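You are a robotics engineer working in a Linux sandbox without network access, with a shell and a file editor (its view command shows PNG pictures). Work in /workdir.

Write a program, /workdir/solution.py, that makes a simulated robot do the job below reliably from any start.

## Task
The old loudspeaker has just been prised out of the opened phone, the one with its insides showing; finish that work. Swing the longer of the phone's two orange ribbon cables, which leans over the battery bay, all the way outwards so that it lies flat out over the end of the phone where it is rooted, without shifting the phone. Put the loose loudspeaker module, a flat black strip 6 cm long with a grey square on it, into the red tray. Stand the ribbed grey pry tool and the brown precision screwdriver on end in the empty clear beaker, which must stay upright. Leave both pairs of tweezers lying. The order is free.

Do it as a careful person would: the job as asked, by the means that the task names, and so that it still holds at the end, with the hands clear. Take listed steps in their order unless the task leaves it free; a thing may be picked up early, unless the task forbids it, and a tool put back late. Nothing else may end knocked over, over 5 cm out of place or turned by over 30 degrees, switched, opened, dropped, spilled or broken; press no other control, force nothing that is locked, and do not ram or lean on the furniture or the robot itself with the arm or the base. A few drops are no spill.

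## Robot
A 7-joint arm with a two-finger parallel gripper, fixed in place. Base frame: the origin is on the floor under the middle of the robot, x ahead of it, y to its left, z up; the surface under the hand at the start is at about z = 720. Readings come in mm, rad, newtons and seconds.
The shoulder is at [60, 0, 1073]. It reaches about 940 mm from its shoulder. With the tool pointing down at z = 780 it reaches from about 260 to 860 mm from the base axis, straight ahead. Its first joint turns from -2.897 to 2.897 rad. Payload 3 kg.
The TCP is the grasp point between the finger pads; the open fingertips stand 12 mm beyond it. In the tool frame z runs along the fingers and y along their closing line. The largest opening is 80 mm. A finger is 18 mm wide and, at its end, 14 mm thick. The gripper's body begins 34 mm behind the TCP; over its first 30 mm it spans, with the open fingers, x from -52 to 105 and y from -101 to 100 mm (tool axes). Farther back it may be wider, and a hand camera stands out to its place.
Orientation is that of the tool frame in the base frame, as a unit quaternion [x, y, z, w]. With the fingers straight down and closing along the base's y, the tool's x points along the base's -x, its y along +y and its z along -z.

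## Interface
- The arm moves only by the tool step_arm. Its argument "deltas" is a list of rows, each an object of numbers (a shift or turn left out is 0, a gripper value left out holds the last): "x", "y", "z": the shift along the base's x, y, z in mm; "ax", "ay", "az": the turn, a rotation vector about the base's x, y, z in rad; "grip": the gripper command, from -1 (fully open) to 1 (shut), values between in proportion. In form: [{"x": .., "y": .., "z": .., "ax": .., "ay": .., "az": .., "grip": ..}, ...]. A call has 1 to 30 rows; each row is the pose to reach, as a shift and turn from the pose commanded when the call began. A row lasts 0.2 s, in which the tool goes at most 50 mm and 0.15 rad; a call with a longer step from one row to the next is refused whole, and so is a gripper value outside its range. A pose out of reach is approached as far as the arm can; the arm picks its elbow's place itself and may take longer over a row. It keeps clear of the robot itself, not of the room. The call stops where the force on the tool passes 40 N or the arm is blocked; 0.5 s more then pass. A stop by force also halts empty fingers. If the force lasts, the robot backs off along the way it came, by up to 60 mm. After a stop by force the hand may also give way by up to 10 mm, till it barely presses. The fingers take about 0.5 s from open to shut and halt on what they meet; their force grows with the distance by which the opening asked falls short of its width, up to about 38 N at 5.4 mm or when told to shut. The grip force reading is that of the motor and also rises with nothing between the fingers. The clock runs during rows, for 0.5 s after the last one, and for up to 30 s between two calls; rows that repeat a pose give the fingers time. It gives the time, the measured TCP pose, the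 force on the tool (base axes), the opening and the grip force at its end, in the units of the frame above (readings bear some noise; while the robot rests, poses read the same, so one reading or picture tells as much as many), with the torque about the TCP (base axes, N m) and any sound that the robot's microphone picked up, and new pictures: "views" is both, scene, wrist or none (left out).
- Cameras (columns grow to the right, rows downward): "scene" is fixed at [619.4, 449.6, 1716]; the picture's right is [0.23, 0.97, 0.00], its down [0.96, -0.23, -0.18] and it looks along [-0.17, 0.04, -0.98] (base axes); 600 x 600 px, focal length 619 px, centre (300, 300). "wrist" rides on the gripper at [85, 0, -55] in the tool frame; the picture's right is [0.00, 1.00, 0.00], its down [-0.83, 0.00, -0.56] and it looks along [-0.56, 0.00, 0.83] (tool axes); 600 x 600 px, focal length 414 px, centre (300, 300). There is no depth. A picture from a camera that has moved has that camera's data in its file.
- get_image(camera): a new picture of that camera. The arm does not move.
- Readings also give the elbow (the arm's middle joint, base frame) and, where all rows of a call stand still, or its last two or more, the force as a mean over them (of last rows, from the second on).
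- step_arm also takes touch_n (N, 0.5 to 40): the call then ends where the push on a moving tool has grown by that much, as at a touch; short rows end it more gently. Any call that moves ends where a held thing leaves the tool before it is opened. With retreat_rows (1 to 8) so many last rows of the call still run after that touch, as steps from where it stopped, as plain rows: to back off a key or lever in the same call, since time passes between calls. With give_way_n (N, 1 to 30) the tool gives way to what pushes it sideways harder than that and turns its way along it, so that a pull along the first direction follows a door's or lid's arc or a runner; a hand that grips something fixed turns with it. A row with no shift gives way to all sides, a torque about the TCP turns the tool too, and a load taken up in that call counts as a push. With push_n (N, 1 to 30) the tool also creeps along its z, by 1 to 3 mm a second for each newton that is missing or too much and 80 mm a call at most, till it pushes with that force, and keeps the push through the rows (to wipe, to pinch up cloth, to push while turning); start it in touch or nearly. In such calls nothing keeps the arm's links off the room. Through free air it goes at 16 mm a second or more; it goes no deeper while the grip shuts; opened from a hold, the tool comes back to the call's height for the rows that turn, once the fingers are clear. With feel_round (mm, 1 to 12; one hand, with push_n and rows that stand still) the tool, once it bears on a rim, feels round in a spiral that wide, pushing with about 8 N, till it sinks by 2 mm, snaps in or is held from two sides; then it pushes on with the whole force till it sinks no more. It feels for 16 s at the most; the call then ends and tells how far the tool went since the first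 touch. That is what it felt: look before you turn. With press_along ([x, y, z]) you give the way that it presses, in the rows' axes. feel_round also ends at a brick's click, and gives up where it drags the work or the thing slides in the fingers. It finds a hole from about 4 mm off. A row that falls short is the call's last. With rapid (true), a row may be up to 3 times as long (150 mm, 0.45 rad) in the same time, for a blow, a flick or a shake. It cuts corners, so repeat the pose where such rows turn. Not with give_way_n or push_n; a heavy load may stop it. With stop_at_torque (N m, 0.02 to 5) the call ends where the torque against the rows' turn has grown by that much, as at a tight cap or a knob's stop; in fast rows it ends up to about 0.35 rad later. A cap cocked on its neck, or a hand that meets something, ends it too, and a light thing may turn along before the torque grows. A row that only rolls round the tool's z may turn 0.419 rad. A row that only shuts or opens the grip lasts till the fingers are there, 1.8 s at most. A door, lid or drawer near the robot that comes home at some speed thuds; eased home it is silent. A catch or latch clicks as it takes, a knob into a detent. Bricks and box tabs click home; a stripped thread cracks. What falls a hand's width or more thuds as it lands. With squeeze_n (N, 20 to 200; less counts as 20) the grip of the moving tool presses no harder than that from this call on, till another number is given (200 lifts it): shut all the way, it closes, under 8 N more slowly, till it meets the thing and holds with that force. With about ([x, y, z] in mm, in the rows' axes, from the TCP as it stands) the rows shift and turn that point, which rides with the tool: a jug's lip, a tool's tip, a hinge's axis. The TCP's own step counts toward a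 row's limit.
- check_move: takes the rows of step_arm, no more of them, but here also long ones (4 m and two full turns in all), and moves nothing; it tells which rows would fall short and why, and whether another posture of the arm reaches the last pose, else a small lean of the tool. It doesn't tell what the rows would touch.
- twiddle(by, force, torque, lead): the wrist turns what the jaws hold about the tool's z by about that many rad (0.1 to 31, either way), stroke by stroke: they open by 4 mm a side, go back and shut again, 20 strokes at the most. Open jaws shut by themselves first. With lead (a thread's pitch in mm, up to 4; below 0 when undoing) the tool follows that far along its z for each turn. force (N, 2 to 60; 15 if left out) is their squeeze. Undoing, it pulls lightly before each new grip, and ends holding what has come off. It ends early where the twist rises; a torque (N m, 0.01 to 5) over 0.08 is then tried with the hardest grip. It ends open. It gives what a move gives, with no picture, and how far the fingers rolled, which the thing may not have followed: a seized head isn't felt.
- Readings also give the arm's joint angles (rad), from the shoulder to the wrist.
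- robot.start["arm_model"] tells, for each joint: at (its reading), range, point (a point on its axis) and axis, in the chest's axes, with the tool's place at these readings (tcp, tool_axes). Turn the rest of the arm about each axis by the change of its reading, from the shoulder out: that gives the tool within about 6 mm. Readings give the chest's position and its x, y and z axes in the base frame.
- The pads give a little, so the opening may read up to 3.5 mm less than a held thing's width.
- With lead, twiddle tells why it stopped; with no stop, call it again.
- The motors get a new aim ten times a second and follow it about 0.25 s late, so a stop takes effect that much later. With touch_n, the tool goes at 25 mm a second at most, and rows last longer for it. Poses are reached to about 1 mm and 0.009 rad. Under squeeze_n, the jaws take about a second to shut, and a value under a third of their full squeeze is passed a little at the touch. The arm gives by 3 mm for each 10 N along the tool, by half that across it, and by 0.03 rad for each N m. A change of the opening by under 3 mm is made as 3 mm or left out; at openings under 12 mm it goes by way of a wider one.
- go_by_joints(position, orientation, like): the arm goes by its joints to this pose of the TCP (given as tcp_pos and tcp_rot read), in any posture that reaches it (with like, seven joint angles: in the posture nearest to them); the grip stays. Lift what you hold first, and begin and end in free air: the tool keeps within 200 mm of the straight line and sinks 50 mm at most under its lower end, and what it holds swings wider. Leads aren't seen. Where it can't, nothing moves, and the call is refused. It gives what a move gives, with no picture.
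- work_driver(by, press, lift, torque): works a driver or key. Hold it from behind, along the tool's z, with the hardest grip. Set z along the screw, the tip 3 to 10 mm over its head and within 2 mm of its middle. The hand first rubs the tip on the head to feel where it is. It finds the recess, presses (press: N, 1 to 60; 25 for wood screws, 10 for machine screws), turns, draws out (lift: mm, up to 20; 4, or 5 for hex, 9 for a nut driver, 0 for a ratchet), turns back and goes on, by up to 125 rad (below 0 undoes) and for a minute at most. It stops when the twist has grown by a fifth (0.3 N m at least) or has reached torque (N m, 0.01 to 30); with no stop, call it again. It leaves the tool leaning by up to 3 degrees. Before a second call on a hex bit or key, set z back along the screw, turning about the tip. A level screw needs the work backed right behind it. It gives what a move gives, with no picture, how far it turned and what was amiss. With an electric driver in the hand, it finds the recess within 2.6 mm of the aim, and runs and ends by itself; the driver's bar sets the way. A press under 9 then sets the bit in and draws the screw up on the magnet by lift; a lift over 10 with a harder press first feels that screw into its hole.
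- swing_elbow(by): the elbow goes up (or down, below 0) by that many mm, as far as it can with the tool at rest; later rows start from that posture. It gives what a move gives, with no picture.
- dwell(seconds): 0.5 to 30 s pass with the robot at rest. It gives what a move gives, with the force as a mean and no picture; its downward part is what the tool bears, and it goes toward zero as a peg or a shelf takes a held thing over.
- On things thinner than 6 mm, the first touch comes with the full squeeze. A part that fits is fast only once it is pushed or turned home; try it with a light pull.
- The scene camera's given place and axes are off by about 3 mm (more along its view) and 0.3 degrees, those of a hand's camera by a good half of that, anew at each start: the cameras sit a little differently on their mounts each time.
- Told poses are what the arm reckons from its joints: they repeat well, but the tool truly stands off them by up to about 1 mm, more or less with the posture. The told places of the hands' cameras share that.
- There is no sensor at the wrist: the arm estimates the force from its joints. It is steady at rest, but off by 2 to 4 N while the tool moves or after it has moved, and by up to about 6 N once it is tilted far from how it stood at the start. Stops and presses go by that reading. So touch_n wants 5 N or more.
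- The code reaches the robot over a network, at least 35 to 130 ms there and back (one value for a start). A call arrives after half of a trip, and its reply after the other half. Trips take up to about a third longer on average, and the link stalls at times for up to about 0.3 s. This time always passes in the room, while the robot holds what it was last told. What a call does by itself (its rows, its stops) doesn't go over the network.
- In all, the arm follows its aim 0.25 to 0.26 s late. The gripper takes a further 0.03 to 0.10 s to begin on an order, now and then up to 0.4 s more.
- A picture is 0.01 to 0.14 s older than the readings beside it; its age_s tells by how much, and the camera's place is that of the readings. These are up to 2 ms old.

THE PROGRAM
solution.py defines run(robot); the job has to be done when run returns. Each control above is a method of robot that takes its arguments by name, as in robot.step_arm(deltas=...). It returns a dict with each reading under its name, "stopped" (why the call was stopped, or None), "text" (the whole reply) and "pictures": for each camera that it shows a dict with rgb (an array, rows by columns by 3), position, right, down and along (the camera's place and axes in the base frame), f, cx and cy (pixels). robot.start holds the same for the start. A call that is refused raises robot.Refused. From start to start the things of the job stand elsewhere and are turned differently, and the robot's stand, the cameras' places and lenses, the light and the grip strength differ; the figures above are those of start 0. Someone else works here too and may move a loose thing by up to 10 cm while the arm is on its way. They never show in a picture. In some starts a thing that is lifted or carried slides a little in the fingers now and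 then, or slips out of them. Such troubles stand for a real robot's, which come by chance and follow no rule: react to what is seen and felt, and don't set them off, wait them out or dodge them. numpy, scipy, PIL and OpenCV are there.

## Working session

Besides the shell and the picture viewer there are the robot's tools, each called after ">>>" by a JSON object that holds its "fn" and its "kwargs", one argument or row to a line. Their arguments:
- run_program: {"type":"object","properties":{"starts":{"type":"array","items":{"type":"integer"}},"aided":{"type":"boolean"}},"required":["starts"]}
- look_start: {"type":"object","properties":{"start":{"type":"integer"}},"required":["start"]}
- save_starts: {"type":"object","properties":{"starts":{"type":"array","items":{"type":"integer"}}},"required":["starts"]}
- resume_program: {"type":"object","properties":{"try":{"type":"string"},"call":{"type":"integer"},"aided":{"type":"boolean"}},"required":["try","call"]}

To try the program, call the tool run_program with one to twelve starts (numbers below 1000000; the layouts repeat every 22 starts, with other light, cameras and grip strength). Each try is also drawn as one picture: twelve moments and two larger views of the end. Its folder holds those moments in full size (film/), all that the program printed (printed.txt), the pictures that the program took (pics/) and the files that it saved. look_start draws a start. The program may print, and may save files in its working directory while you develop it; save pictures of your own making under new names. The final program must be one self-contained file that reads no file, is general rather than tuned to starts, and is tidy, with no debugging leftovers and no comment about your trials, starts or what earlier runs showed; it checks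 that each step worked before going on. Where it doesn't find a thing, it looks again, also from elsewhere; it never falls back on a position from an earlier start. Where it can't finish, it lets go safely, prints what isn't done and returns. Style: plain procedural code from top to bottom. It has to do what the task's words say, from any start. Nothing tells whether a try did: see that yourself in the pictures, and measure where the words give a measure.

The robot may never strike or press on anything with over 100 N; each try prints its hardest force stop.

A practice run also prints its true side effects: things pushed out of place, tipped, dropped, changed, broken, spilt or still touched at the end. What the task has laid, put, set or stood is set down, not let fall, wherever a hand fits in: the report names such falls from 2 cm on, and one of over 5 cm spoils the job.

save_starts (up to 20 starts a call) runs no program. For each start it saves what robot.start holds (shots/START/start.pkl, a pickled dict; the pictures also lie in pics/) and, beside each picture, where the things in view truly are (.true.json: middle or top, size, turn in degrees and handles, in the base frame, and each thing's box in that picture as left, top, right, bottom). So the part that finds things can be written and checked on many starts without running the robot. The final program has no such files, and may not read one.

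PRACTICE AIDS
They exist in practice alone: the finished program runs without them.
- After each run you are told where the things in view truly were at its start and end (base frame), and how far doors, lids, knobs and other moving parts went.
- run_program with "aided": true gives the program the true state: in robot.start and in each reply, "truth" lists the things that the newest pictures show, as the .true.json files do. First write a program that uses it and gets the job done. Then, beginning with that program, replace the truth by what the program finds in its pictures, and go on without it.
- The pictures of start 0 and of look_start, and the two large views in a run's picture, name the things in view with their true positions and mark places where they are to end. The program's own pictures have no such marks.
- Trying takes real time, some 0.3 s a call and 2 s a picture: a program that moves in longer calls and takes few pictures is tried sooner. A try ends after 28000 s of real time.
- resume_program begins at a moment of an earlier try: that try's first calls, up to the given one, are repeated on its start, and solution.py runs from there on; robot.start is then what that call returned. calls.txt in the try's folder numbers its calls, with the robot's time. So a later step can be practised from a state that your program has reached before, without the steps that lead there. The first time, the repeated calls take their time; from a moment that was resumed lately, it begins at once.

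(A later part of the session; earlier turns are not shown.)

>>> {"fn": "run_program", "kwargs": {
  "starts": [112,113,114,115,116,117,118,119,120,121,122,123]
}}

```text
start 112: the program ran to its end; ended at 426 s after 160 calls; force stops 0; side effects: none; picture: runs/038_start112/film.png
truly, at the start (base frame, mm): wide orange flat cable middle [421.0, 350.0, 734.0], turned to 158.0 degrees (shut 0.0, open 180.0); old loudspeaker module middle [537.0, 400.0, 722.0], turned -90.0 degrees; red job tray middle [818.0, 195.0, 745.0], turned 175.0 degrees; ribbed pry tool middle [401.0, 585.0, 724.0], turned 171.0 degrees; clear water beaker middle [643.0, 481.0, 778.0], turned -167.0 degrees; precision screwdriver middle [438.0, 544.0, 726.0], turned -37.0 degrees
truly, at the end (base frame, mm): wide orange flat cable middle [425.0, 317.0, 727.0], turned to 0.0 degrees (shut 0.0, open 180.0); old loudspeaker module middle [819.0, 193.0, 726.0], turned -95.0 degrees; red job tray middle [818.0, 195.0, 745.0], turned 175.0 degrees; ribbed pry tool middle [661.0, 489.0, 799.0], turned 166.0 degrees; clear water beaker middle [643.0, 481.0, 778.0], turned -167.0 degrees; precision screwdriver middle [655.0, 477.0, 777.0], turned -11.0 degrees; swivel cap middle [671.0, 474.0, 833.0], turned to 12.7 degrees (shut 0.0, open 360.0); blue flux box middle [561.0, 594.0, 750.0], turned -46.0 degrees; white pry card middle [519.0, 513.0, 720.0], turned -90.0 degrees; small steel bracket middle [492.0, 420.0, 720.0], turned -90.0 degrees; solder paste box middle [528.0, 614.0, 738.0], turned -115.0 degrees; wipes box middle [602.0, 655.0, 761.0], turned -47.0 degrees; front camera module middle [480.0, 356.0, 722.0], turned -57.0 degrees; sim eject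 pin middle [467.0, 556.0, 720.0], turned -90.0 degrees; clear parts tub middle [560.0, 648.0, 750.0], turned -46.0 degrees; red phone middle [785.0, 500.0, 724.0], turned -82.0 degrees
truly, parts that move: wide orange flat cable turns from 0 (shut) to 180 (open) degrees: 158 at the start, 0 to 158 on the way, 0 at the end; old phone battery pull tab turns from -9 (shut) to 180 (open) degrees: -9 at the start, -9 to -9 on the way, -9 at the end; short brown flat cable turns from 0 (shut) to 100 (open) degrees: -0 at the start, -0 to -0 on the way, -0 at the end; wide cable middle turns from -25 (shut) to 1 (open) degrees: -7.1 at the start, -25 to -3.3 on the way, -3.3 at the end; wide cable plug turns from -25 (shut) to 1 (open) degrees: -11 at the start, -25 to 0.1 on the way, 0.1 at the end; fine tweezer leaf turns from 0 (shut) to 8 (open) degrees: 8.2 at the start, 8.2 to 8.2 on the way, 8.2 at the end; swivel cap turns from 0 (shut) to 360 (open) degrees: 0 at the start, 0 to 16.1 on the way, 12.7 at the end; old phone battery lead turns from -10 (shut) to 170 (open) degrees: -0.1 at the start, -0.1 to -0.1 on the way, -0.1 at the end
swing_cable: there is no room for the hand
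check_cable: the cable does not lie flat
All done.

start 113: the program ran to its end; ended at 453 s after 172 calls; force stops 0; side effects: none; picture: runs/038_start113/film.png
truly, at the start (base frame, mm): wide orange flat cable middle [421.0, 500.0, 734.0], turned to 158.0 degrees (shut 0.0, open 180.0); old loudspeaker module middle [537.0, 550.0, 722.0], turned -90.0 degrees; red job tray middle [657.0, 339.0, 745.0], turned -94.0 degrees; ribbed pry tool middle [401.0, 735.0, 724.0], turned 171.0 degrees; clear water beaker middle [624.0, 589.0, 778.0], turned 18.0 degrees; precision screwdriver middle [438.0, 694.0, 726.0], turned -37.0 degrees; ports drawer middle [599.0, 167.0, 839.0], slid to 0.0 (shut 0.0, open 105.0); small parts cabinet middle [595.0, 80.0, 798.0], turned 90.0 degrees
truly, at the end (base frame, mm): wide orange flat cable middle [426.0, 466.0, 727.0], turned to 0.8 degrees (shut 0.0, open 180.0); old loudspeaker module middle [659.0, 364.0, 726.0], turned -4.0 degrees; red job tray middle [657.0, 339.0, 745.0], turned -94.0 degrees; ribbed pry tool middle [641.0, 600.0, 799.0], turned 170.0 degrees; clear water beaker middle [624.0, 589.0, 778.0], turned 18.0 degrees; precision screwdriver middle [633.0, 585.0, 776.0], turned -12.0 degrees; swivel cap middle [651.0, 581.0, 831.0], turned to 6.5 degrees (shut 0.0, open 360.0); small steel bracket middle [492.0, 570.0, 720.0], turned -90.0 degrees; white pry card middle [519.0, 663.0, 720.0], turned -90.0 degrees; front camera module middle [480.0, 506.0, 722.0], turned -57.0 degrees; blue flux box middle [561.0, 744.0, 750.0], turned -46.0 degrees; old phone battery lead middle [480.0, 435.0, 723.0], turned to -0.1 degrees (shut -10.0, open 170.0); sim eject pin middle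 [467.0, 706.0, 720.0], turned -90.0 degrees; solder paste box middle [528.0, 764.0, 738.0], turned -115.0 degrees; opened phone middle [396.0, 534.0, 724.0], turned -92.0 degrees; teal phone middle [785.0, 540.0, 724.0], turned -94.0 degrees
truly, parts that move: wide orange flat cable turns from 0 (shut) to 180 (open) degrees: 158 at the start, 0.8 to 158 on the way, 0.8 at the end; ports drawer slides from 0 (shut) to 105 (open) mm: 0 at the start, 0 to 0 on the way, 0 at the end; old phone battery pull tab turns from -9 (shut) to 180 (open) degrees: -9 at the start, -9 to -9 on the way, -9 at the end; old phone battery lead turns from -10 (shut) to 170 (open) degrees: -0.1 at the start, -0.1 to -0.1 on the way, -0.1 at the end; short brown flat cable turns from 0 (shut) to 100 (open) degrees: -0 at the start, -0 to -0 on the way, -0 at the end; wide cable middle turns from -25 (shut) to 1 (open) degrees: -7.1 at the start, -25 to -5 on the way, -5 at the end; wide cable plug turns from -25 (shut) to 1 (open) degrees: -11 at the start, -25 to 1 on the way, 1 at the end; cameras drawer slides from 0 (shut) to 105 (open) mm: 0 at the start, 0 to 0 on the way, 0 at the end
stand_tool: the screwdriver has shifted
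check_tool: the screwdriver does not stand in the beaker
All done.

start 114: the program ran to its end; ended at 742 s after 267 calls; force stops 0; side effects: speaker was dropped, not set down; old loudspeaker module was let fall 17 cm into its place; picture: runs/038_start114/film.png
truly, at the start (base frame, mm): wide orange flat cable middle [421.0, 400.0, 734.0], turned to 158.0 degrees (shut 0.0, open 180.0); old loudspeaker module middle [537.0, 450.0, 722.0], turned -90.0 degrees; red job tray middle [661.0, 235.0, 745.0], turned 95.0 degrees; ribbed pry tool middle [401.0, 635.0, 724.0], turned 171.0 degrees; clear water beaker middle [627.0, 497.0, 778.0], turned -66.0 degrees; precision screwdriver middle [438.0, 594.0, 726.0], turned -37.0 degrees; wide cable plug middle [424.0, 454.0, 764.0], turned to -11.0 degrees (shut -25.0, open 1.0); wide cable middle middle [423.0, 428.0, 747.0], turned to -7.1 degrees (shut -25.0, open 1.0); short brown flat cable middle [371.0, 406.0, 723.0], turned to -0.0 degrees (shut 0.0, open 100.0); opened phone middle [396.0, 433.0, 724.0], turned -92.0 degrees; front camera module middle [480.0, 406.0, 722.0], turned -57.0 degrees; old phone battery lead middle [480.0, 335.0, 723.0], turned to -0.1 degrees (shut -10.0, open 170.0); small steel bracket middle [492.0, 470.0, 720.0], turned -90.0 degrees; old phone battery middle [458.0, 284.0, 722.0], turned -136.0 degrees; fine tweezer leaf middle [385.0, 568.0, 724.0], turned to 8.2 degrees (shut 0.0, open 8.0); fine tweezers middle [393.0, 575.0, 724.0], turned 1.0 degrees
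truly, at the end (base frame, mm): wide orange flat cable middle [426.0, 366.0, 727.0], turned to -0.0 degrees (shut 0.0, open 180.0); old loudspeaker module middle [607.0, 362.0, 722.0], turned -120.0 degrees; red job tray middle [661.0, 235.0, 745.0], turned 95.0 degrees; ribbed pry tool middle [637.0, 502.0, 793.0], turned 142.0 degrees; clear water beaker middle [632.0, 506.0, 778.0], turned -65.0 degrees; precision screwdriver middle [646.0, 507.0, 777.0], turned 19.0 degrees; swivel cap middle [661.0, 512.0, 833.0], turned to -5.4 degrees (shut 0.0, open 360.0); blue flux box middle [561.0, 644.0, 750.0], turned -46.0 degrees; white pry card middle [519.0, 563.0, 720.0], turned -90.0 degrees; small steel bracket middle [492.0, 470.0, 720.0], turned -90.0 degrees; solder paste box middle [528.0, 664.0, 738.0], turned -115.0 degrees; wipes box middle [602.0, 705.0, 761.0], turned -47.0 degrees; clear parts tub middle [560.0, 698.0, 750.0], turned -46.0 degrees; sim eject pin middle [467.0, 606.0, 720.0], turned -90.0 degrees; black port tester middle [602.0, 705.0, 736.0], turned -44.0 degrees; navy tin lid middle [499.0, 683.0, 736.0], turned -90.0 degrees
truly, parts that move: wide orange flat cable turns from 0 (shut) to 180 (open) degrees: 158 at the start, -0 to 158 on the way, -0 at the end; wide cable plug turns from -25 (shut) to 1 (open) degrees: -11 at the start, -25 to 1 on the way, 1 at the end; wide cable middle turns from -25 (shut) to 1 (open) degrees: -7.1 at the start, -25 to -3.7 on the way, -3.7 at the end; short brown flat cable turns from 0 (shut) to 100 (open) degrees: -0 at the start, -0 to -0 on the way, -0 at the end; old phone battery lead turns from -10 (shut) to 170 (open) degrees: -0.1 at the start, -0.1 to -0.1 on the way, -0.1 at the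 end; fine tweezer leaf turns from 0 (shut) to 8 (open) degrees: 8.2 at the start, 8.2 to 8.2 on the way, 8.2 at the end; old phone battery pull tab turns from -9 (shut) to 180 (open) degrees: -9 at the start, -9 to -9 on the way, -9 at the end; ports drawer slides from 0 (shut) to 105 (open) mm: 0 at the start, 0 to 0 on the way, 0 at the end
stow_speaker: it slipped out of the fingers
check_speaker: the loudspeaker has not been set down
stow_speaker: there is no room for the hand
check_speaker: the loudspeaker has not been set down
stow_speaker: there is no room for the hand
check_speaker: the loudspeaker has not been set down
stow_speaker: the hand did not get to its place
check_speaker: the loudspeaker has not been set down
stow_speaker: the hand did not get to its place
check_speaker: the loudspeaker has not been set down
stow_speaker: the hand did not get to its place
check_speaker: the loudspeaker has not been set down
stand_tool: the pry tool has shifted
check_tool: the pry tool does not stand in the beaker
check_speaker: the loudspeaker has not been set down
stow_speaker: there is no room for the hand
check_speaker: the loudspeaker has not been set down
stow_speaker: there is no room for the hand
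check_speaker: the loudspeaker has not been set down
stow_speaker: the hand did not get to its place
check_speaker: the loudspeaker has not been set down
stow_speaker: the hand did not get to its place
check_speaker: the loudspeaker has not been set down
stow_speaker: the hand did not get to its place
check_speaker: the loudspeaker has not been set down
stow_speaker: the hand did not get to its place
check_speaker: the loudspeaker has not been set down
Not done: put the loudspeaker into the tray

start 115: the program ran to its end; ended at 577 s after 223 calls; force stops 0; side effects: none; picture: runs/038_start115/film.png
truly, at the start (base frame, mm): wide orange flat cable middle [371.0, 450.0, 734.0], turned to 158.0 degrees (shut 0.0, open 180.0); old loudspeaker module middle [487.0, 500.0, 722.0], turned -90.0 degrees; red job tray middle [585.0, 330.0, 745.0], turned -90.0 degrees; ribbed pry tool middle [351.0, 685.0, 724.0], turned 171.0 degrees; clear water beaker middle [516.0, 551.0, 778.0], turned -178.0 degrees; precision screwdriver middle [388.0, 644.0, 726.0], turned -37.0 degrees; ports drawer middle [549.0, 117.0, 839.0], slid to 0.0 (shut 0.0, open 105.0); cameras drawer middle [549.0, 30.0, 839.0], slid to 0.0 (shut 0.0, open 105.0); small parts cabinet middle [545.0, 30.0, 798.0], turned 90.0 degrees; speakers drawer middle [549.0, -57.0, 839.0], slid to 0.0 (shut 0.0, open 105.0); brackets drawer middle [549.0, 117.0, 788.0], slid to 0.0 (shut 0.0, open 105.0); trays drawer middle [549.0, 30.0, 788.0], slid to 0.0 (shut 0.0, open 105.0); motors drawer middle [549.0, -57.0, 788.0], slid to 0.0 (shut 0.0, open 105.0); scrap drawer middle [549.0, 117.0, 737.0], slid to 0.0 (shut 0.0, open 105.0); screws drawer middle [549.0, 30.0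, 737.0], slid to 0.0 (shut 0.0, open 105.0); picks drawer middle [549.0, -57.0, 737.0], slid to 0.0 (shut 0.0, open 105.0)
truly, at the end (base frame, mm): wide orange flat cable middle [376.0, 416.0, 727.0], turned to 0.6 degrees (shut 0.0, open 180.0); old loudspeaker module middle [586.0, 329.0, 726.0], turned -31.0 degrees; red job tray middle [585.0, 330.0, 745.0], turned -90.0 degrees; ribbed pry tool middle [507.0, 571.0, 800.0], turned -102.0 degrees; clear water beaker middle [516.0, 551.0, 778.0], turned -178.0 degrees; precision screwdriver middle [519.0, 560.0, 775.0], turned 80.0 degrees; swivel cap middle [522.0, 579.0, 830.0], turned to 23.7 degrees (shut 0.0, open 360.0); small steel bracket middle [442.0, 520.0, 720.0], turned -90.0 degrees; front camera module middle [430.0, 456.0, 722.0], turned -57.0 degrees; white pry card middle [469.0, 613.0, 720.0], turned -90.0 degrees; blue flux box middle [511.0, 694.0, 750.0], turned -46.0 degrees; opened phone middle [346.0, 483.0, 724.0], turned -92.0 degrees; sim eject pin middle [417.0, 656.0, 720.0], turned -90.0 degrees; wide cable middle middle [385.0, 386.0, 727.0], turned to -0.3 degrees (shut -25.0, open 1.0); solder paste box middle [478.0, 714.0, 738.0], turned -115.0 degrees; fine tweezer leaf middle [335.0, 617.0, 724.0], turned to 8.2 degrees (shut 0.0, open 8.0)
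truly, parts that move: wide orange flat cable turns from 0 (shut) to 180 (open) degrees: 158 at the start, 0.6 to 158 on the way, 0.6 at the end; ports drawer slides from 0 (shut) to 105 (open) mm: 0 at the start, 0 to 0 on the way, 0 at the end; cameras drawer slides from 0 (shut) to 105 (open) mm: 0 at the start, 0 to 0 on the way, 0 at the end; speakers drawer slides from 0 (shut) to 105 (open) mm: 0 at the start, 0 to 0 on the way, 0 at the end; brackets drawer slides from 0 (shut) to 105 (open) mm: 0 at the start, 0 to 0 on the way, 0 at the end; trays drawer slides from 0 (shut) to 105 (open) mm: 0 at the start, 0 to 0 on the way, 0 at the end; motors drawer slides from 0 (shut) to 105 (open) mm: 0 at the start, 0 to 0 on the way, 0 at the end; scrap drawer slides from 0 (shut) to 105 (open) mm: 0 at the start, 0 to 0 on the way, 0 at the end
stand_tool: the pry tool has shifted
check_tool: the pry tool does not stand in the beaker
stand_tool: the beaker does not show around the tool
check_tool: the pry tool does not stand in the beaker
All done.

start 116: the program ran to its end; ended at 428 s after 171 calls; force stops 0; side effects: none; picture: runs/038_start116/film.png
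truly, at the start (base frame, mm): wide orange flat cable middle [471.0, 450.0, 734.0], turned to 158.0 degrees (shut 0.0, open 180.0); old loudspeaker module middle [587.0, 500.0, 722.0], turned -90.0 degrees; red job tray middle [685.0, 330.0, 745.0], turned -90.0 degrees; ribbed pry tool middle [451.0, 685.0, 724.0], turned 171.0 degrees; clear water beaker middle [665.0, 582.0, 778.0], turned -103.0 degrees; precision screwdriver middle [488.0, 644.0, 726.0], turned -37.0 degrees; wide cable plug middle [474.0, 504.0, 764.0], turned to -11.0 degrees (shut -25.0, open 1.0); wide cable middle middle [473.0, 478.0, 747.0], turned to -7.1 degrees (shut -25.0, open 1.0); short brown flat cable middle [421.0, 456.0, 723.0], turned to -0.0 degrees (shut 0.0, open 100.0); opened phone middle [446.0, 483.0, 724.0], turned -92.0 degrees; old phone battery middle [508.0, 334.0, 722.0], turned -136.0 degrees; old phone battery lead middle [530.0, 385.0, 723.0], turned to -0.1 degrees (shut -10.0, open 170.0); front camera module middle [530.0, 456.0, 722.0], turned -57.0 degrees; old phone battery pull tab middle [536.0, 306.0, 722.0], turned to -9.0 degrees (shut -9.0, open 180.0); small steel bracket middle [542.0, 520.0, 720.0], turned -90.0 degrees; fine tweezer leaf middle [435.0, 618.0, 724.0], turned to 8.2 degrees (shut 0.0, open 8.0)
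truly, at the end (base frame, mm): wide orange flat cable middle [476.0, 416.0, 727.0], turned to 0.7 degrees (shut 0.0, open 180.0); old loudspeaker module middle [690.0, 334.0, 726.0], turned 5.0 degrees; red job tray middle [685.0, 330.0, 745.0], turned -90.0 degrees; ribbed pry tool middle [711.0, 494.0, 799.0], turned 153.0 degrees; clear water beaker middle [691.0, 491.0, 778.0], turned -104.0 degrees; precision screwdriver middle [698.0, 486.0, 775.0], turned -25.0 degrees; swivel cap middle [716.0, 478.0, 830.0], turned to 1.9 degrees (shut 0.0, open 360.0); small steel bracket middle [542.0, 520.0, 720.0], turned -90.0 degrees; front camera module middle [530.0, 456.0, 722.0], turned -57.0 degrees; white pry card middle [569.0, 613.0, 720.0], turned -90.0 degrees; teal phone middle [835.0, 490.0, 724.0], turned -94.0 degrees; blue flux box middle [611.0, 694.0, 750.0], turned -46.0 degrees; opened phone middle [446.0, 483.0, 724.0], turned -92.0 degrees; old phone battery middle [508.0, 334.0, 722.0], turned -136.0 degrees; old phone battery pull tab middle [536.0, 306.0, 722.0], turned to -9.0 degrees (shut -9.0, open 180.0); red phone middle [835.0, 600.0, 724.0], turned -82.0 degrees
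truly, parts that move: wide orange flat cable turns from 0 (shut) to 180 (open) degrees: 158 at the start, 0.7 to 158 on the way, 0.7 at the end; wide cable plug turns from -25 (shut) to 1 (open) degrees: -11 at the start, -25 to -7.3 on the way, -7.3 at the end; wide cable middle turns from -25 (shut) to 1 (open) degrees: -7.1 at the start, -25 to -0.8 on the way, -0.8 at the end; short brown flat cable turns from 0 (shut) to 100 (open) degrees: -0 at the start, -0 to -0 on the way, -0 at the end; old phone battery lead turns from -10 (shut) to 170 (open) degrees: -0.1 at the start, -0.1 to -0.1 on the way, -0.1 at the end; old phone battery pull tab turns from -9 (shut) to 180 (open) degrees: -9 at the start, -9 to -9 on the way, -9 at the end; fine tweezer leaf turns from 0 (shut) to 8 (open) degrees: 8.2 at the start, 8.2 to 8.2 on the way, 8.2 at the end; ports drawer slides from 0 (shut) to 105 (open) mm: 0 at the start, 0 to 0 on the way, 0 at the end
stow_speaker: the fingers did not close on the loudspeaker
check_speaker: the loudspeaker has not been set down
All done.

start 117: the program ran to its end; ended at 447 s after 170 calls; force stops 0; side effects: none; picture: runs/038_start117/film.png
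truly, at the start (base frame, mm): wide orange flat cable middle [371.0, 400.0, 734.0], turned to 158.0 degrees (shut 0.0, open 180.0); old loudspeaker module middle [487.0, 450.0, 722.0], turned -90.0 degrees; red job tray middle [782.0, 188.0, 745.0], turned 93.0 degrees; ribbed pry tool middle [351.0, 635.0, 724.0], turned 171.0 degrees; clear water beaker middle [585.0, 491.0, 778.0], turned 61.0 degrees; precision screwdriver middle [389.0, 594.0, 726.0], turned -37.0 degrees; wide cable plug middle [374.0, 453.0, 764.0], turned to -11.0 degrees (shut -25.0, open 1.0); wide cable middle middle [373.0, 428.0, 747.0], turned to -7.1 degrees (shut -25.0, open 1.0); short brown flat cable middle [321.0, 406.0, 723.0], turned to -0.0 degrees (shut 0.0, open 100.0); opened phone middle [346.0, 433.0, 724.0], turned -92.0 degrees
truly, at the end (base frame, mm): wide orange flat cable middle [376.0, 366.0, 727.0], turned to 1.5 degrees (shut 0.0, open 180.0); old loudspeaker module middle [782.0, 189.0, 726.0], turned -147.0 degrees; red job tray middle [782.0, 188.0, 745.0], turned 93.0 degrees; ribbed pry tool middle [604.0, 498.0, 799.0], turned 166.0 degrees; clear water beaker middle [585.0, 491.0, 778.0], turned 61.0 degrees; precision screwdriver middle [597.0, 486.0, 776.0], turned -12.0 degrees; swivel cap middle [613.0, 483.0, 832.0], turned to -73.0 degrees (shut 0.0, open 360.0); small steel bracket middle [442.0, 470.0, 720.0], turned -90.0 degrees; white pry card middle [469.0, 563.0, 720.0], turned -90.0 degrees; front camera module middle [430.0, 406.0, 722.0], turned -57.0 degrees; blue flux box middle [511.0, 644.0, 750.0], turned -46.0 degrees; teal phone middle [735.0, 440.0, 724.0], turned -94.0 degrees; solder paste box middle [479.0, 663.0, 738.0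], turned -115.0 degrees; sim eject pin middle [417.0, 606.0, 720.0], turned -90.0 degrees; red phone middle [735.0, 550.0, 724.0], turned -82.0 degrees; opened phone middle [346.0, 433.0, 724.0], turned -92.0 degrees
truly, parts that move: wide orange flat cable turns from 0 (shut) to 180 (open) degrees: 158 at the start, 1.5 to 158 on the way, 1.5 at the end; wide cable plug turns from -25 (shut) to 1 (open) degrees: -11 at the start, -25 to 1 on the way, 1 at the end; wide cable middle turns from -25 (shut) to 1 (open) degrees: -7.1 at the start, -25 to -6.2 on the way, -6.2 at the end; short brown flat cable turns from 0 (shut) to 100 (open) degrees: -0 at the start, -0 to -0 on the way, -0 at the end; old phone battery pull tab turns from -9 (shut) to 180 (open) degrees: -9 at the start, -9 to -9 on the way, -9 at the end; ports drawer slides from 0 (shut) to 105 (open) mm: 0 at the start, 0 to 0 on the way, 0 at the end; old phone battery lead turns from -10 (shut) to 170 (open) degrees: -0.1 at the start, -0.1 to -0.1 on the way, -0.1 at the end; brackets drawer slides from 0 (shut) to 105 (open) mm: 0 at the start, 0 to 0 on the way, 0 at the end
stand_tool: it slipped out of the fingers
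check_tool: the screwdriver does not stand in the beaker
All done.

start 118: the program ran to its end; ended at 434 s after 162 calls; force stops 0; side effects: none; picture: runs/038_start118/film.png
truly, at the start (base frame, mm): wide orange flat cable middle [421.0, 400.0, 734.0], turned to 158.0 degrees (shut 0.0, open 180.0); old loudspeaker module middle [537.0, 450.0, 722.0], turned -90.0 degrees; red job tray middle [823.0, 224.0, 745.0], turned 74.0 degrees; ribbed pry tool middle [401.0, 635.0, 724.0], turned 171.0 degrees; clear water beaker middle [640.0, 510.0, 778.0], turned -90.0 degrees; precision screwdriver middle [439.0, 594.0, 726.0], turned -37.0 degrees; cameras drawer middle [599.0, -20.0, 839.0], slid to 0.0 (shut 0.0, open 105.0); ports drawer middle [599.0, 67.0, 839.0], slid to 0.0 (shut 0.0, open 105.0); speakers drawer middle [599.0, -107.0, 839.0], slid to 0.0 (shut 0.0, open 105.0); small parts cabinet middle [595.0, -20.0, 798.0], turned 90.0 degrees; trays drawer middle [599.0, -20.0, 788.0], slid to 0.0 (shut 0.0, open 105.0); brackets drawer middle [599.0, 67.0, 788.0], slid to 0.0 (shut 0.0, open 105.0); motors drawer middle [599.0, -107.0, 788.0], slid to 0.0 (shut 0.0, open 105.0); screws drawer middle [599.0, -20.0, 737.0], slid to 0.0 (shut 0.0, open 105.0); scrap drawer middle [599.0, 67.0, 737.0], slid to 0.0 (shut 0.0, open 105.0); picks drawer middle [599.0, -107.0, 737.0], slid to 0.0 (shut 0.0, open 105.0)
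truly, at the end (base frame, mm): wide orange flat cable middle [426.0, 366.0, 727.0], turned to -0.0 degrees (shut 0.0, open 180.0); old loudspeaker module middle [824.0, 224.0, 726.0], turned -167.0 degrees; red job tray middle [823.0, 224.0, 745.0], turned 74.0 degrees; ribbed pry tool middle [659.0, 518.0, 799.0], turned 168.0 degrees; clear water beaker middle [640.0, 510.0, 778.0], turned -90.0 degrees; precision screwdriver middle [650.0, 507.0, 776.0], turned -18.0 degrees; swivel cap middle [667.0, 501.0, 832.0], turned to -3.7 degrees (shut 0.0, open 360.0); white pry card middle [519.0, 563.0, 720.0], turned -90.0 degrees; blue flux box middle [561.0, 644.0, 750.0], turned -46.0 degrees; small steel bracket middle [492.0, 470.0, 720.0], turned -90.0 degrees; solder paste box middle [529.0, 663.0, 738.0], turned -115.0 degrees; wipes box middle [602.0, 705.0, 761.0], turned -47.0 degrees; sim eject pin middle [467.0, 606.0, 720.0], turned -90.0 degrees; clear parts tub middle [560.0, 698.0, 750.0], turned -46.0 degrees; red phone middle [785.0, 550.0, 724.0], turned -82.0 degrees; teal phone middle [785.0, 440.0, 724.0], turned -94.0 degrees
truly, parts that move: wide orange flat cable turns from 0 (shut) to 180 (open) degrees: 158 at the start, -0 to 158 on the way, -0 at the end; cameras drawer slides from 0 (shut) to 105 (open) mm: 0 at the start, 0 to 0 on the way, 0 at the end; ports drawer slides from 0 (shut) to 105 (open) mm: 0 at the start, 0 to 0 on the way, 0 at the end; speakers drawer slides from 0 (shut) to 105 (open) mm: 0 at the start, 0 to 0 on the way, 0 at the end; trays drawer slides from 0 (shut) to 105 (open) mm: 0 at the start, 0 to 0 on the way, 0 at the end; brackets drawer slides from 0 (shut) to 105 (open) mm: 0 at the start, 0 to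 0 on the way, 0 at the end; motors drawer slides from 0 (shut) to 105 (open) mm: 0 at the start, 0 to 0 on the way, 0 at the end; screws drawer slides from 0 (shut) to 105 (open) mm: 0 at the start, 0 to 0 on the way, 0 at the end
stow_speaker: the fingers did not close on the loudspeaker
check_speaker: the loudspeaker has not been set down
All done.

start 119: the program ran to its end; ended at 356 s after 146 calls; force stops 0; side effects: none; picture: runs/038_start119/film.png
truly, at the start (base frame, mm): wide orange flat cable middle [545.0, 91.0, 734.0], turned to 158.0 degrees (shut 0.0, open 180.0); old loudspeaker module middle [663.0, 45.0, 722.0], turned -135.0 degrees; red job tray middle [702.0, -323.0, 745.0], turned -117.0 degrees; ribbed pry tool middle [697.0, 272.0, 724.0], turned 126.0 degrees; clear water beaker middle [769.0, 60.0, 778.0], turned -24.0 degrees; precision screwdriver middle [694.0, 216.0, 726.0], turned -82.0 degrees; old phone battery middle [489.0, -17.0, 722.0], turned 179.0 degrees; wide cable plug middle [585.0, 127.0, 764.0], turned to -11.0 degrees (shut -25.0, open 1.0); wide cable middle middle [566.0, 110.0, 747.0], turned to -7.1 degrees (shut -25.0, open 1.0); old phone battery pull tab middle [490.0, -57.0, 722.0], turned to -9.0 degrees (shut -9.0, open 180.0); short brown flat cable middle [514.0, 131.0, 723.0], turned to -0.0 degrees (shut 0.0, open 100.0); old phone battery lead middle [541.0, 4.0, 723.0], turned to -0.1 degrees (shut -10.0, open 170.0); ports drawer middle [436.0, -270.0, 839.0], slid to 0.0 (shut 0.0, open 105.0); opened phone middle [551.0, 132.0, 724.0], turned -137.0 degrees; front camera module middle [591.0, 54.0, 722.0], turned -102.0 degrees
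truly, at the end (base frame, mm): wide orange flat cable middle [525.0, 64.0, 727.0], turned to 0.4 degrees (shut 0.0, open 180.0); old loudspeaker module middle [703.0, -323.0, 726.0], turned 153.0 degrees; red job tray middle [702.0, -323.0, 745.0], turned -117.0 degrees; ribbed pry tool middle [768.0, 3.0, 794.0], turned -13.0 degrees; clear water beaker middle [772.0, -7.0, 778.0], turned -22.0 degrees; precision screwdriver middle [768.0, -5.0, 769.0], turned -46.0 degrees; swivel cap middle [791.0, -29.0, 818.0], turned to 14.9 degrees (shut 0.0, open 360.0); small steel bracket middle [645.0, 90.0, 720.0], turned -135.0 degrees; white pry card middle [730.0, 137.0, 720.0], turned -135.0 degrees; front camera module middle [591.0, 54.0, 722.0], turned -102.0 degrees; blue flux box middle [817.0, 165.0, 750.0], turned -91.0 degrees; teal phone middle [831.0, -138.0, 724.0], turned -139.0 degrees; red phone middle [909.0, -60.0, 724.0], turned -127.0 degrees; old phone battery lead middle [541.0, 4.0, 723.0], turned to -0.1 degrees (shut -10.0, open 170.0); solder paste box middle [807.0, 202.0, 738.0], turned -160.0 degrees; sim eject pin middle [723.0, 204.0, 720.0], turned -135.0 degrees
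truly, parts that move: wide orange flat cable turns from 0 (shut) to 180 (open) degrees: 158 at the start, 0.4 to 158 on the way, 0.4 at the end; wide cable plug turns from -25 (shut) to 1 (open) degrees: -11 at the start, -25 to 1 on the way, 1 at the end; wide cable middle turns from -25 (shut) to 1 (open) degrees: -7.1 at the start, -25 to -4.4 on the way, -4.4 at the end; old phone battery pull tab turns from -9 (shut) to 180 (open) degrees: -9 at the start, -9 to -9 on the way, -9 at the end; short brown flat cable turns from 0 (shut) to 100 (open) degrees: -0 at the start, -0 to -0 on the way, -0 at the end; old phone battery lead turns from -10 (shut) to 170 (open) degrees: -0.1 at the start, -0.1 to -0.1 on the way, -0.1 at the end; ports drawer slides from 0 (shut) to 105 (open) mm: 0 at the start, 0 to 0 on the way, 0 at the end; brackets drawer slides from 0 (shut) to 105 (open) mm: 0 at the start, 0 to 0 on the way, 0 at the end
All done.

start 120: the program ran to its end; ended at 376 s after 143 calls; force stops 0; side effects: none; picture: runs/038_start120/film.png
truly, at the start (base frame, mm): wide orange flat cable middle [371.0, 400.0, 734.0], turned to 158.0 degrees (shut 0.0, open 180.0); old loudspeaker module middle [487.0, 450.0, 722.0], turned -90.0 degrees; red job tray middle [763.0, 138.0, 745.0], turned 168.0 degrees; ribbed pry tool middle [351.0, 635.0, 724.0], turned 171.0 degrees; clear water beaker middle [591.0, 541.0, 778.0], turned 86.0 degrees; precision screwdriver middle [388.0, 594.0, 726.0], turned -37.0 degrees; ports drawer middle [549.0, 67.0, 839.0], slid to 0.0 (shut 0.0, open 105.0); brackets drawer middle [549.0, 67.0, 788.0], slid to 0.0 (shut 0.0, open 105.0); cameras drawer middle [549.0, -20.0, 839.0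], slid to 0.0 (shut 0.0, open 105.0); old phone battery pull tab middle [436.0, 256.0, 722.0], turned to -9.0 degrees (shut -9.0, open 180.0); old phone battery middle [408.0, 284.0, 722.0], turned -136.0 degrees; old phone battery lead middle [430.0, 335.0, 723.0], turned to -0.1 degrees (shut -10.0, open 170.0); wide cable plug middle [374.0, 454.0, 764.0], turned to -11.0 degrees (shut -25.0, open 1.0); wide cable middle middle [373.0, 428.0, 747.0], turned to -7.1 degrees (shut -25.0, open 1.0); front camera module middle [430.0, 406.0, 722.0], turned -57.0 degrees; small parts cabinet middle [545.0, -20.0, 798.0], turned 90.0 degrees
truly, at the end (base frame, mm): wide orange flat cable middle [376.0, 366.0, 727.0], turned to -0.0 degrees (shut 0.0, open 180.0); old loudspeaker module middle [764.0, 139.0, 726.0], turned -102.0 degrees; red job tray middle [763.0, 138.0, 745.0], turned 168.0 degrees; ribbed pry tool middle [598.0, 546.0, 794.0], turned 174.0 degrees; clear water beaker middle [591.0, 541.0, 778.0], turned 86.0 degrees; precision screwdriver middle [602.0, 537.0, 776.0], turned -21.0 degrees; swivel cap middle [618.0, 531.0, 832.0], turned to -2.3 degrees (shut 0.0, open 360.0); blue flux box middle [511.0, 644.0, 750.0], turned -46.0 degrees; white pry card middle [469.0, 563.0, 720.0], turned -90.0 degrees; small steel bracket middle [442.0, 470.0, 720.0], turned -90.0 degrees; wipes box middle [552.0, 705.0, 761.0], turned -47.0 degrees; solder paste box middle [478.0, 664.0, 738.0], turned -115.0 degrees; clear parts tub middle [510.0, 698.0, 750.0], turned -46.0 degrees; sim eject pin middle [417.0, 606.0, 720.0], turned -90.0 degrees; black port tester middle [552.0, 705.0, 736.0], turned -44.0 degrees; navy tin lid middle [449.0, 683.0,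 736.0], turned -90.0 degrees
truly, parts that move: wide orange flat cable turns from 0 (shut) to 180 (open) degrees: 158 at the start, -0 to 158 on the way, -0 at the end; ports drawer slides from 0 (shut) to 105 (open) mm: 0 at the start, 0 to 0 on the way, 0 at the end; brackets drawer slides from 0 (shut) to 105 (open) mm: 0 at the start, 0 to 0 on the way, 0 at the end; cameras drawer slides from 0 (shut) to 105 (open) mm: 0 at the start, 0 to 0 on the way, 0 at the end; old phone battery pull tab turns from -9 (shut) to 180 (open) degrees: -9 at the start, -9 to -9 on the way, -9 at the end; old phone battery lead turns from -10 (shut) to 170 (open) degrees: -0.1 at the start, -0.1 to -0.1 on the way, -0.1 at the end; wide cable plug turns from -25 (shut) to 1 (open) degrees: -11 at the start, -25 to 1 on the way, 1 at the end; wide cable middle turns from -25 (shut) to 1 (open) degrees: -7.1 at the start, -25 to -3.7 on the way, -3.7 at the end
All done.

start 121: the program ran to its end; ended at 366 s after 145 calls; force stops 0; side effects: none; picture: runs/038_start121/film.png
truly, at the start (base frame, mm): wide orange flat cable middle [471.0, 400.0, 734.0], turned to 158.0 degrees (shut 0.0, open 180.0); old loudspeaker module middle [587.0, 450.0, 722.0], turned -90.0 degrees; red job tray middle [685.0, 280.0, 745.0], turned -90.0 degrees; ribbed pry tool middle [451.0, 635.0, 724.0], turned 171.0 degrees; clear water beaker middle [675.0, 487.0, 778.0], turned 51.0 degrees; precision screwdriver middle [488.0, 594.0, 726.0], turned -37.0 degrees; small parts cabinet middle [645.0, -20.0, 798.0], turned 90.0 degrees; ultrasonic bath lid middle [678.0, -320.0, 839.0], turned to -0.0 degrees (shut 0.0, open 100.0); old phone battery pull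 tab middle [536.0, 256.0, 722.0], turned to -9.0 degrees (shut -9.0, open 180.0)
truly, at the end (base frame, mm): old loudspeaker module middle [692.0, 291.0, 726.0], turned 0.0 degrees; red job tray middle [685.0, 280.0, 745.0], turned -90.0 degrees; ribbed pry tool middle [686.0, 492.0, 794.0], turned 146.0 degrees; clear water beaker middle [675.0, 487.0, 778.0], turned 51.0 degrees; precision screwdriver middle [671.0, 488.0, 769.0], turned -30.0 degrees; swivel cap middle [699.0, 471.0, 818.0], turned to 4.1 degrees (shut 0.0, open 360.0); small steel bracket middle [542.0, 470.0, 720.0], turned -90.0 degrees; white pry card middle [569.0, 563.0, 720.0], turned -90.0 degrees; blue flux box middle [611.0, 644.0, 750.0], turned -46.0 degrees; sim eject pin middle [517.0, 606.0, 720.0], turned -90.0 degrees; old phone battery lead middle [530.0, 335.0, 723.0], turned to -0.1 degrees (shut -10.0, open 170.0); solder paste box middle [578.0, 664.0, 738.0], turned -115.0 degrees; opened phone middle [446.0, 433.0, 724.0], turned -92.0 degrees; wipes box middle [652.0, 705.0, 761.0], turned -47.0 degrees; teal phone middle [835.0, 440.0, 724.0], turned -94.0 degrees; wide cable middle middle [485.0, 336.0, 727.0], turned to -0.3 degrees (shut -25.0, open 1.0)
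truly, parts that move: wide orange flat cable turns from 0 (shut) to 180 (open) degrees: 158 at the start, -0 to 158 on the way, -0 at the end; ultrasonic bath lid turns from 0 (shut) to 100 (open) degrees: -0 at the start, -0 to -0 on the way, -0 at the end; old phone battery pull tab turns from -9 (shut) to 180 (open) degrees: -9 at the start, -9 to -9 on the way, -9 at the end; short brown flat cable turns from 0 (shut) to 100 (open) degrees: -0 at the start, -0 to -0 on the way, -0 at the end; wide cable middle turns from -25 (shut) to 1 (open) degrees: -7.1 at the start, -25 to -0.3 on the way, -0.3 at the end; old phone battery lead turns from -10 (shut) to 170 (open) degrees: -0.1 at the start, -0.1 to -0.1 on the way, -0.1 at the end; wide cable plug turns from -25 (shut) to 1 (open) degrees: -11 at the start, -25 to -5.8 on the way, -5.8 at the end; swivel cap turns from 0 (shut) to 360 (open) degrees: 0 at the start, -4.5 to 4.1 on the way, 4.1 at the end
All done.

start 122: the program ran to its end; ended at 381 s after 146 calls; force stops 0; side effects: none; picture: runs/038_start122/film.png
truly, at the start (base frame, mm): wide orange flat cable middle [421.0, 350.0, 734.0], turned to 158.0 degrees (shut 0.0, open 180.0); old loudspeaker module middle [537.0, 400.0, 722.0], turned -90.0 degrees; red job tray middle [678.0, 234.0, 745.0], turned -93.0 degrees; ribbed pry tool middle [401.0, 585.0, 724.0], turned 171.0 degrees; clear water beaker middle [632.0, 484.0, 778.0], turned -132.0 degrees; precision screwdriver middle [439.0, 544.0, 726.0], turned -37.0 degrees; wide cable plug middle [424.0, 403.0, 764.0], turned to -11.0 degrees (shut -25.0, open 1.0); short brown flat cable middle [371.0, 356.0, 723.0], turned to -0.0 degrees (shut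 0.0, open 100.0); wide cable middle middle [423.0, 378.0, 747.0], turned to -7.1 degrees (shut -25.0, open 1.0); opened phone middle [396.0, 383.0, 724.0], turned -92.0 degrees
truly, at the end (base frame, mm): wide orange flat cable middle [426.0, 316.0, 727.0], turned to 1.2 degrees (shut 0.0, open 180.0); old loudspeaker module middle [680.0, 233.0, 726.0], turned -33.0 degrees; red job tray middle [678.0, 234.0, 745.0], turned -93.0 degrees; ribbed pry tool middle [640.0, 494.0, 794.0], turned 173.0 degrees; clear water beaker middle [632.0, 484.0, 778.0], turned -132.0 degrees; precision screwdriver middle [628.0, 484.0, 769.0], turned -3.0 degrees; swivel cap middle [661.0, 482.0, 818.0], turned to 9.0 degrees (shut 0.0, open 360.0); blue flux box middle [561.0, 594.0, 750.0], turned -46.0 degrees; white pry card middle [519.0, 513.0, 720.0], turned -90.0 degrees; small steel bracket middle [492.0, 420.0, 720.0], turned -90.0 degrees; solder paste box middle [529.0, 613.0, 738.0], turned -115.0 degrees; wipes box middle [602.0, 655.0, 761.0], turned -47.0 degrees; sim eject pin middle [467.0, 556.0, 720.0], turned -90.0 degrees; clear parts tub middle [560.0, 648.0, 750.0], turned -46.0 degrees; black port tester middle [602.0, 655.0, 736.0], turned -44.0 degrees; front camera module middle [480.0, 356.0, 722.0], turned -57.0 degrees
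truly, parts that move: wide orange flat cable turns from 0 (shut) to 180 (open) degrees: 158 at the start, 1.2 to 158 on the way, 1.2 at the end; wide cable plug turns from -25 (shut) to 1 (open) degrees: -11 at the start, -25 to 1 on the way, 1 at the end; short brown flat cable turns from 0 (shut) to 100 (open) degrees: -0 at the start, -0 to -0 on the way, -0 at the end; wide cable middle turns from -25 (shut) to 1 (open) degrees: -7.1 at the start, -25 to -5.7 on the way, -5.7 at the end; old phone battery pull tab turns from -9 (shut) to 180 (open) degrees: -9 at the start, -9 to -9 on the way, -9 at the end; ports drawer slides from 0 (shut) to 105 (open) mm: 0 at the start, 0 to 0 on the way, 0 at the end; fine tweezer leaf turns from 0 (shut) to 8 (open) degrees: 8.2 at the start, 8.2 to 8.2 on the way, 8.2 at the end; swivel cap turns from 0 (shut) to 360 (open) degrees: 0 at the start, 0 to 9.1 on the way, 9 at the end
All done.

start 123: the program ran to its end; ended at 437 s after 172 calls; force stops 0; side effects: none; picture: runs/038_start123/film.png
truly, at the start (base frame, mm): wide orange flat cable middle [421.0, 350.0, 734.0], turned to 158.0 degrees (shut 0.0, open 180.0); old loudspeaker module middle [537.0, 400.0, 722.0], turned -90.0 degrees; red job tray middle [675.0, 212.0, 745.0], turned 84.0 degrees; ribbed pry tool middle [401.0, 585.0, 724.0], turned 171.0 degrees; clear water beaker middle [625.0, 388.0, 778.0], turned 170.0 degrees; precision screwdriver middle [438.0, 544.0, 726.0], turned -37.0 degrees
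truly, at the end (base frame, mm): wide orange flat cable middle [426.0, 316.0, 727.0], turned to 1.1 degrees (shut 0.0, open 180.0); old loudspeaker module middle [679.0, 237.0, 726.0], turned 39.0 degrees; red job tray middle [675.0, 212.0, 745.0], turned 84.0 degrees; ribbed pry tool middle [623.0, 394.0, 793.0], turned -84.0 degrees; clear water beaker middle [625.0, 388.0, 778.0], turned 170.0 degrees; precision screwdriver middle [638.0, 391.0, 777.0], turned 16.0 degrees; swivel cap middle [653.0, 396.0, 833.0], turned to 13.8 degrees (shut 0.0, open 360.0); front camera module middle [480.0, 356.0, 722.0], turned -57.0 degrees; small steel bracket middle [492.0, 420.0, 720.0], turned -90.0 degrees; old phone battery lead middle [480.0, 285.0, 723.0], turned to -0.1 degrees (shut -10.0, open 170.0); white pry card middle [519.0, 513.0, 720.0], turned -90.0 degrees; wide cable middle middle [434.0, 286.0, 728.0], turned to -1.1 degrees (shut -25.0, open 1.0); wide cable plug middle [443.0, 257.0, 725.0], turned to -7.6 degrees (shut -25.0, open 1.0); old phone battery middle [458.0, 234.0, 722.0], turned -136.0 degrees; old phone battery pull tab middle [486.0, 206.0, 722.0], turned to -9.0 degrees (shut -9.0, open 180.0); opened phone middle [396.0, 384.0, 724.0], turned -92.0 degrees
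truly, parts that move: wide orange flat cable turns from 0 (shut) to 180 (open) degrees: 158 at the start, 1.1 to 158 on the way, 1.1 at the end; old phone battery pull tab turns from -9 (shut) to 180 (open) degrees: -9 at the start, -9 to -9 on the way, -9 at the end; short brown flat cable turns from 0 (shut) to 100 (open) degrees: -0 at the start, -0 to -0 on the way, -0 at the end; wide cable middle turns from -25 (shut) to 1 (open) degrees: -7.1 at the start, -25 to -1.1 on the way, -1.1 at the end; wide cable plug turns from -25 (shut) to 1 (open) degrees: -11 at the start, -25 to -7.6 on the way, -7.6 at the end; ports drawer slides from 0 (shut) to 105 (open) mm: 0 at the start, 0 to 0 on the way, 0 at the end; cameras drawer slides from 0 (shut) to 105 (open) mm: 0 at the start, 0 to 0 on the way, 0 at the end; swivel cap turns from 0 (shut) to 360 (open) degrees: 0 at the start, 0 to 13.8 on the way, 13.8 at the end
All done.
```

```bash
cd /workdir && ls runs/038_start114/pics/*.png | sed 's/.*\///' | tr '\n' ' '; python3 - <<'EOF'
import cv2,glob,numpy as np
fs=sorted(glob.glob('/workdir/runs/038_start114/pics/*.png'))
sel=fs[8:14]
print(sel)
ims=[cv2.resize(cv2.imread(f),(450,450)) for f in sel]
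cv2.imwrite('/workdir/tmp/a.png',np.vstack([np.hstack(ims[:3]),np.hstack(ims[3:])]))
EOF
```

```text
000_scene.png 000_wrist.png 002_scene.png 005_wrist.png 008_wrist.png 012_wrist.png 024_wrist.png 027_scene.png 030_wrist.png 032_wrist.png 037_wrist.png 051_scene.png 054_wrist.png 056_wrist.png 061_scene.png 064_wrist.png 066_wrist.png 071_scene.png 074_wrist.png 076_wrist.png 085_scene.png 087_wrist.png 090_wrist.png 098_scene.png 100_wrist.png 103_wrist.png 112_scene.png 114_wrist.png 118_wrist.png 123_wrist.png 137_wrist.png 142_wrist.png 147_wrist.png 154_wrist.png 161_wrist.png 164_scene.png 166_wrist.png 171_wrist.png 176_wrist.png 190_wrist.png 194_wrist.png 199_wrist.png 204_wrist.png 206_wrist.png 209_wrist.png 211_wrist.png 213_scene.png 215_wrist.png 218_wrist.png 224_wrist.png 230_wrist.png 238_wrist.png 240_wrist.png 242_scene.png 244_wrist.png 246_wrist.png 250_scene.png 252_wrist.png 254_wrist.png 258_scene.png 260_wrist.png 262_wrist.png 270_scene.png 272_wrist.png 274_wrist.png 282_scene.png 284_wrist.png 286_wrist.png 294_scene.png 296_wrist.png 298_wrist.png 305_wrist.png 308_wrist.png ['/workdir/runs/038_start114/pics/030_wrist.png', '/workdir/runs/038_start114/pics/032_wrist.png', '/workdir/runs/038_start114/pics/037_wrist.png', '/workdir/runs/038_start114/pics/051_scene.png', '/workdir/runs/038_start114/pics/054_wrist.png', '/workdir/runs/038_start114/pics/056_wrist.png']
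```

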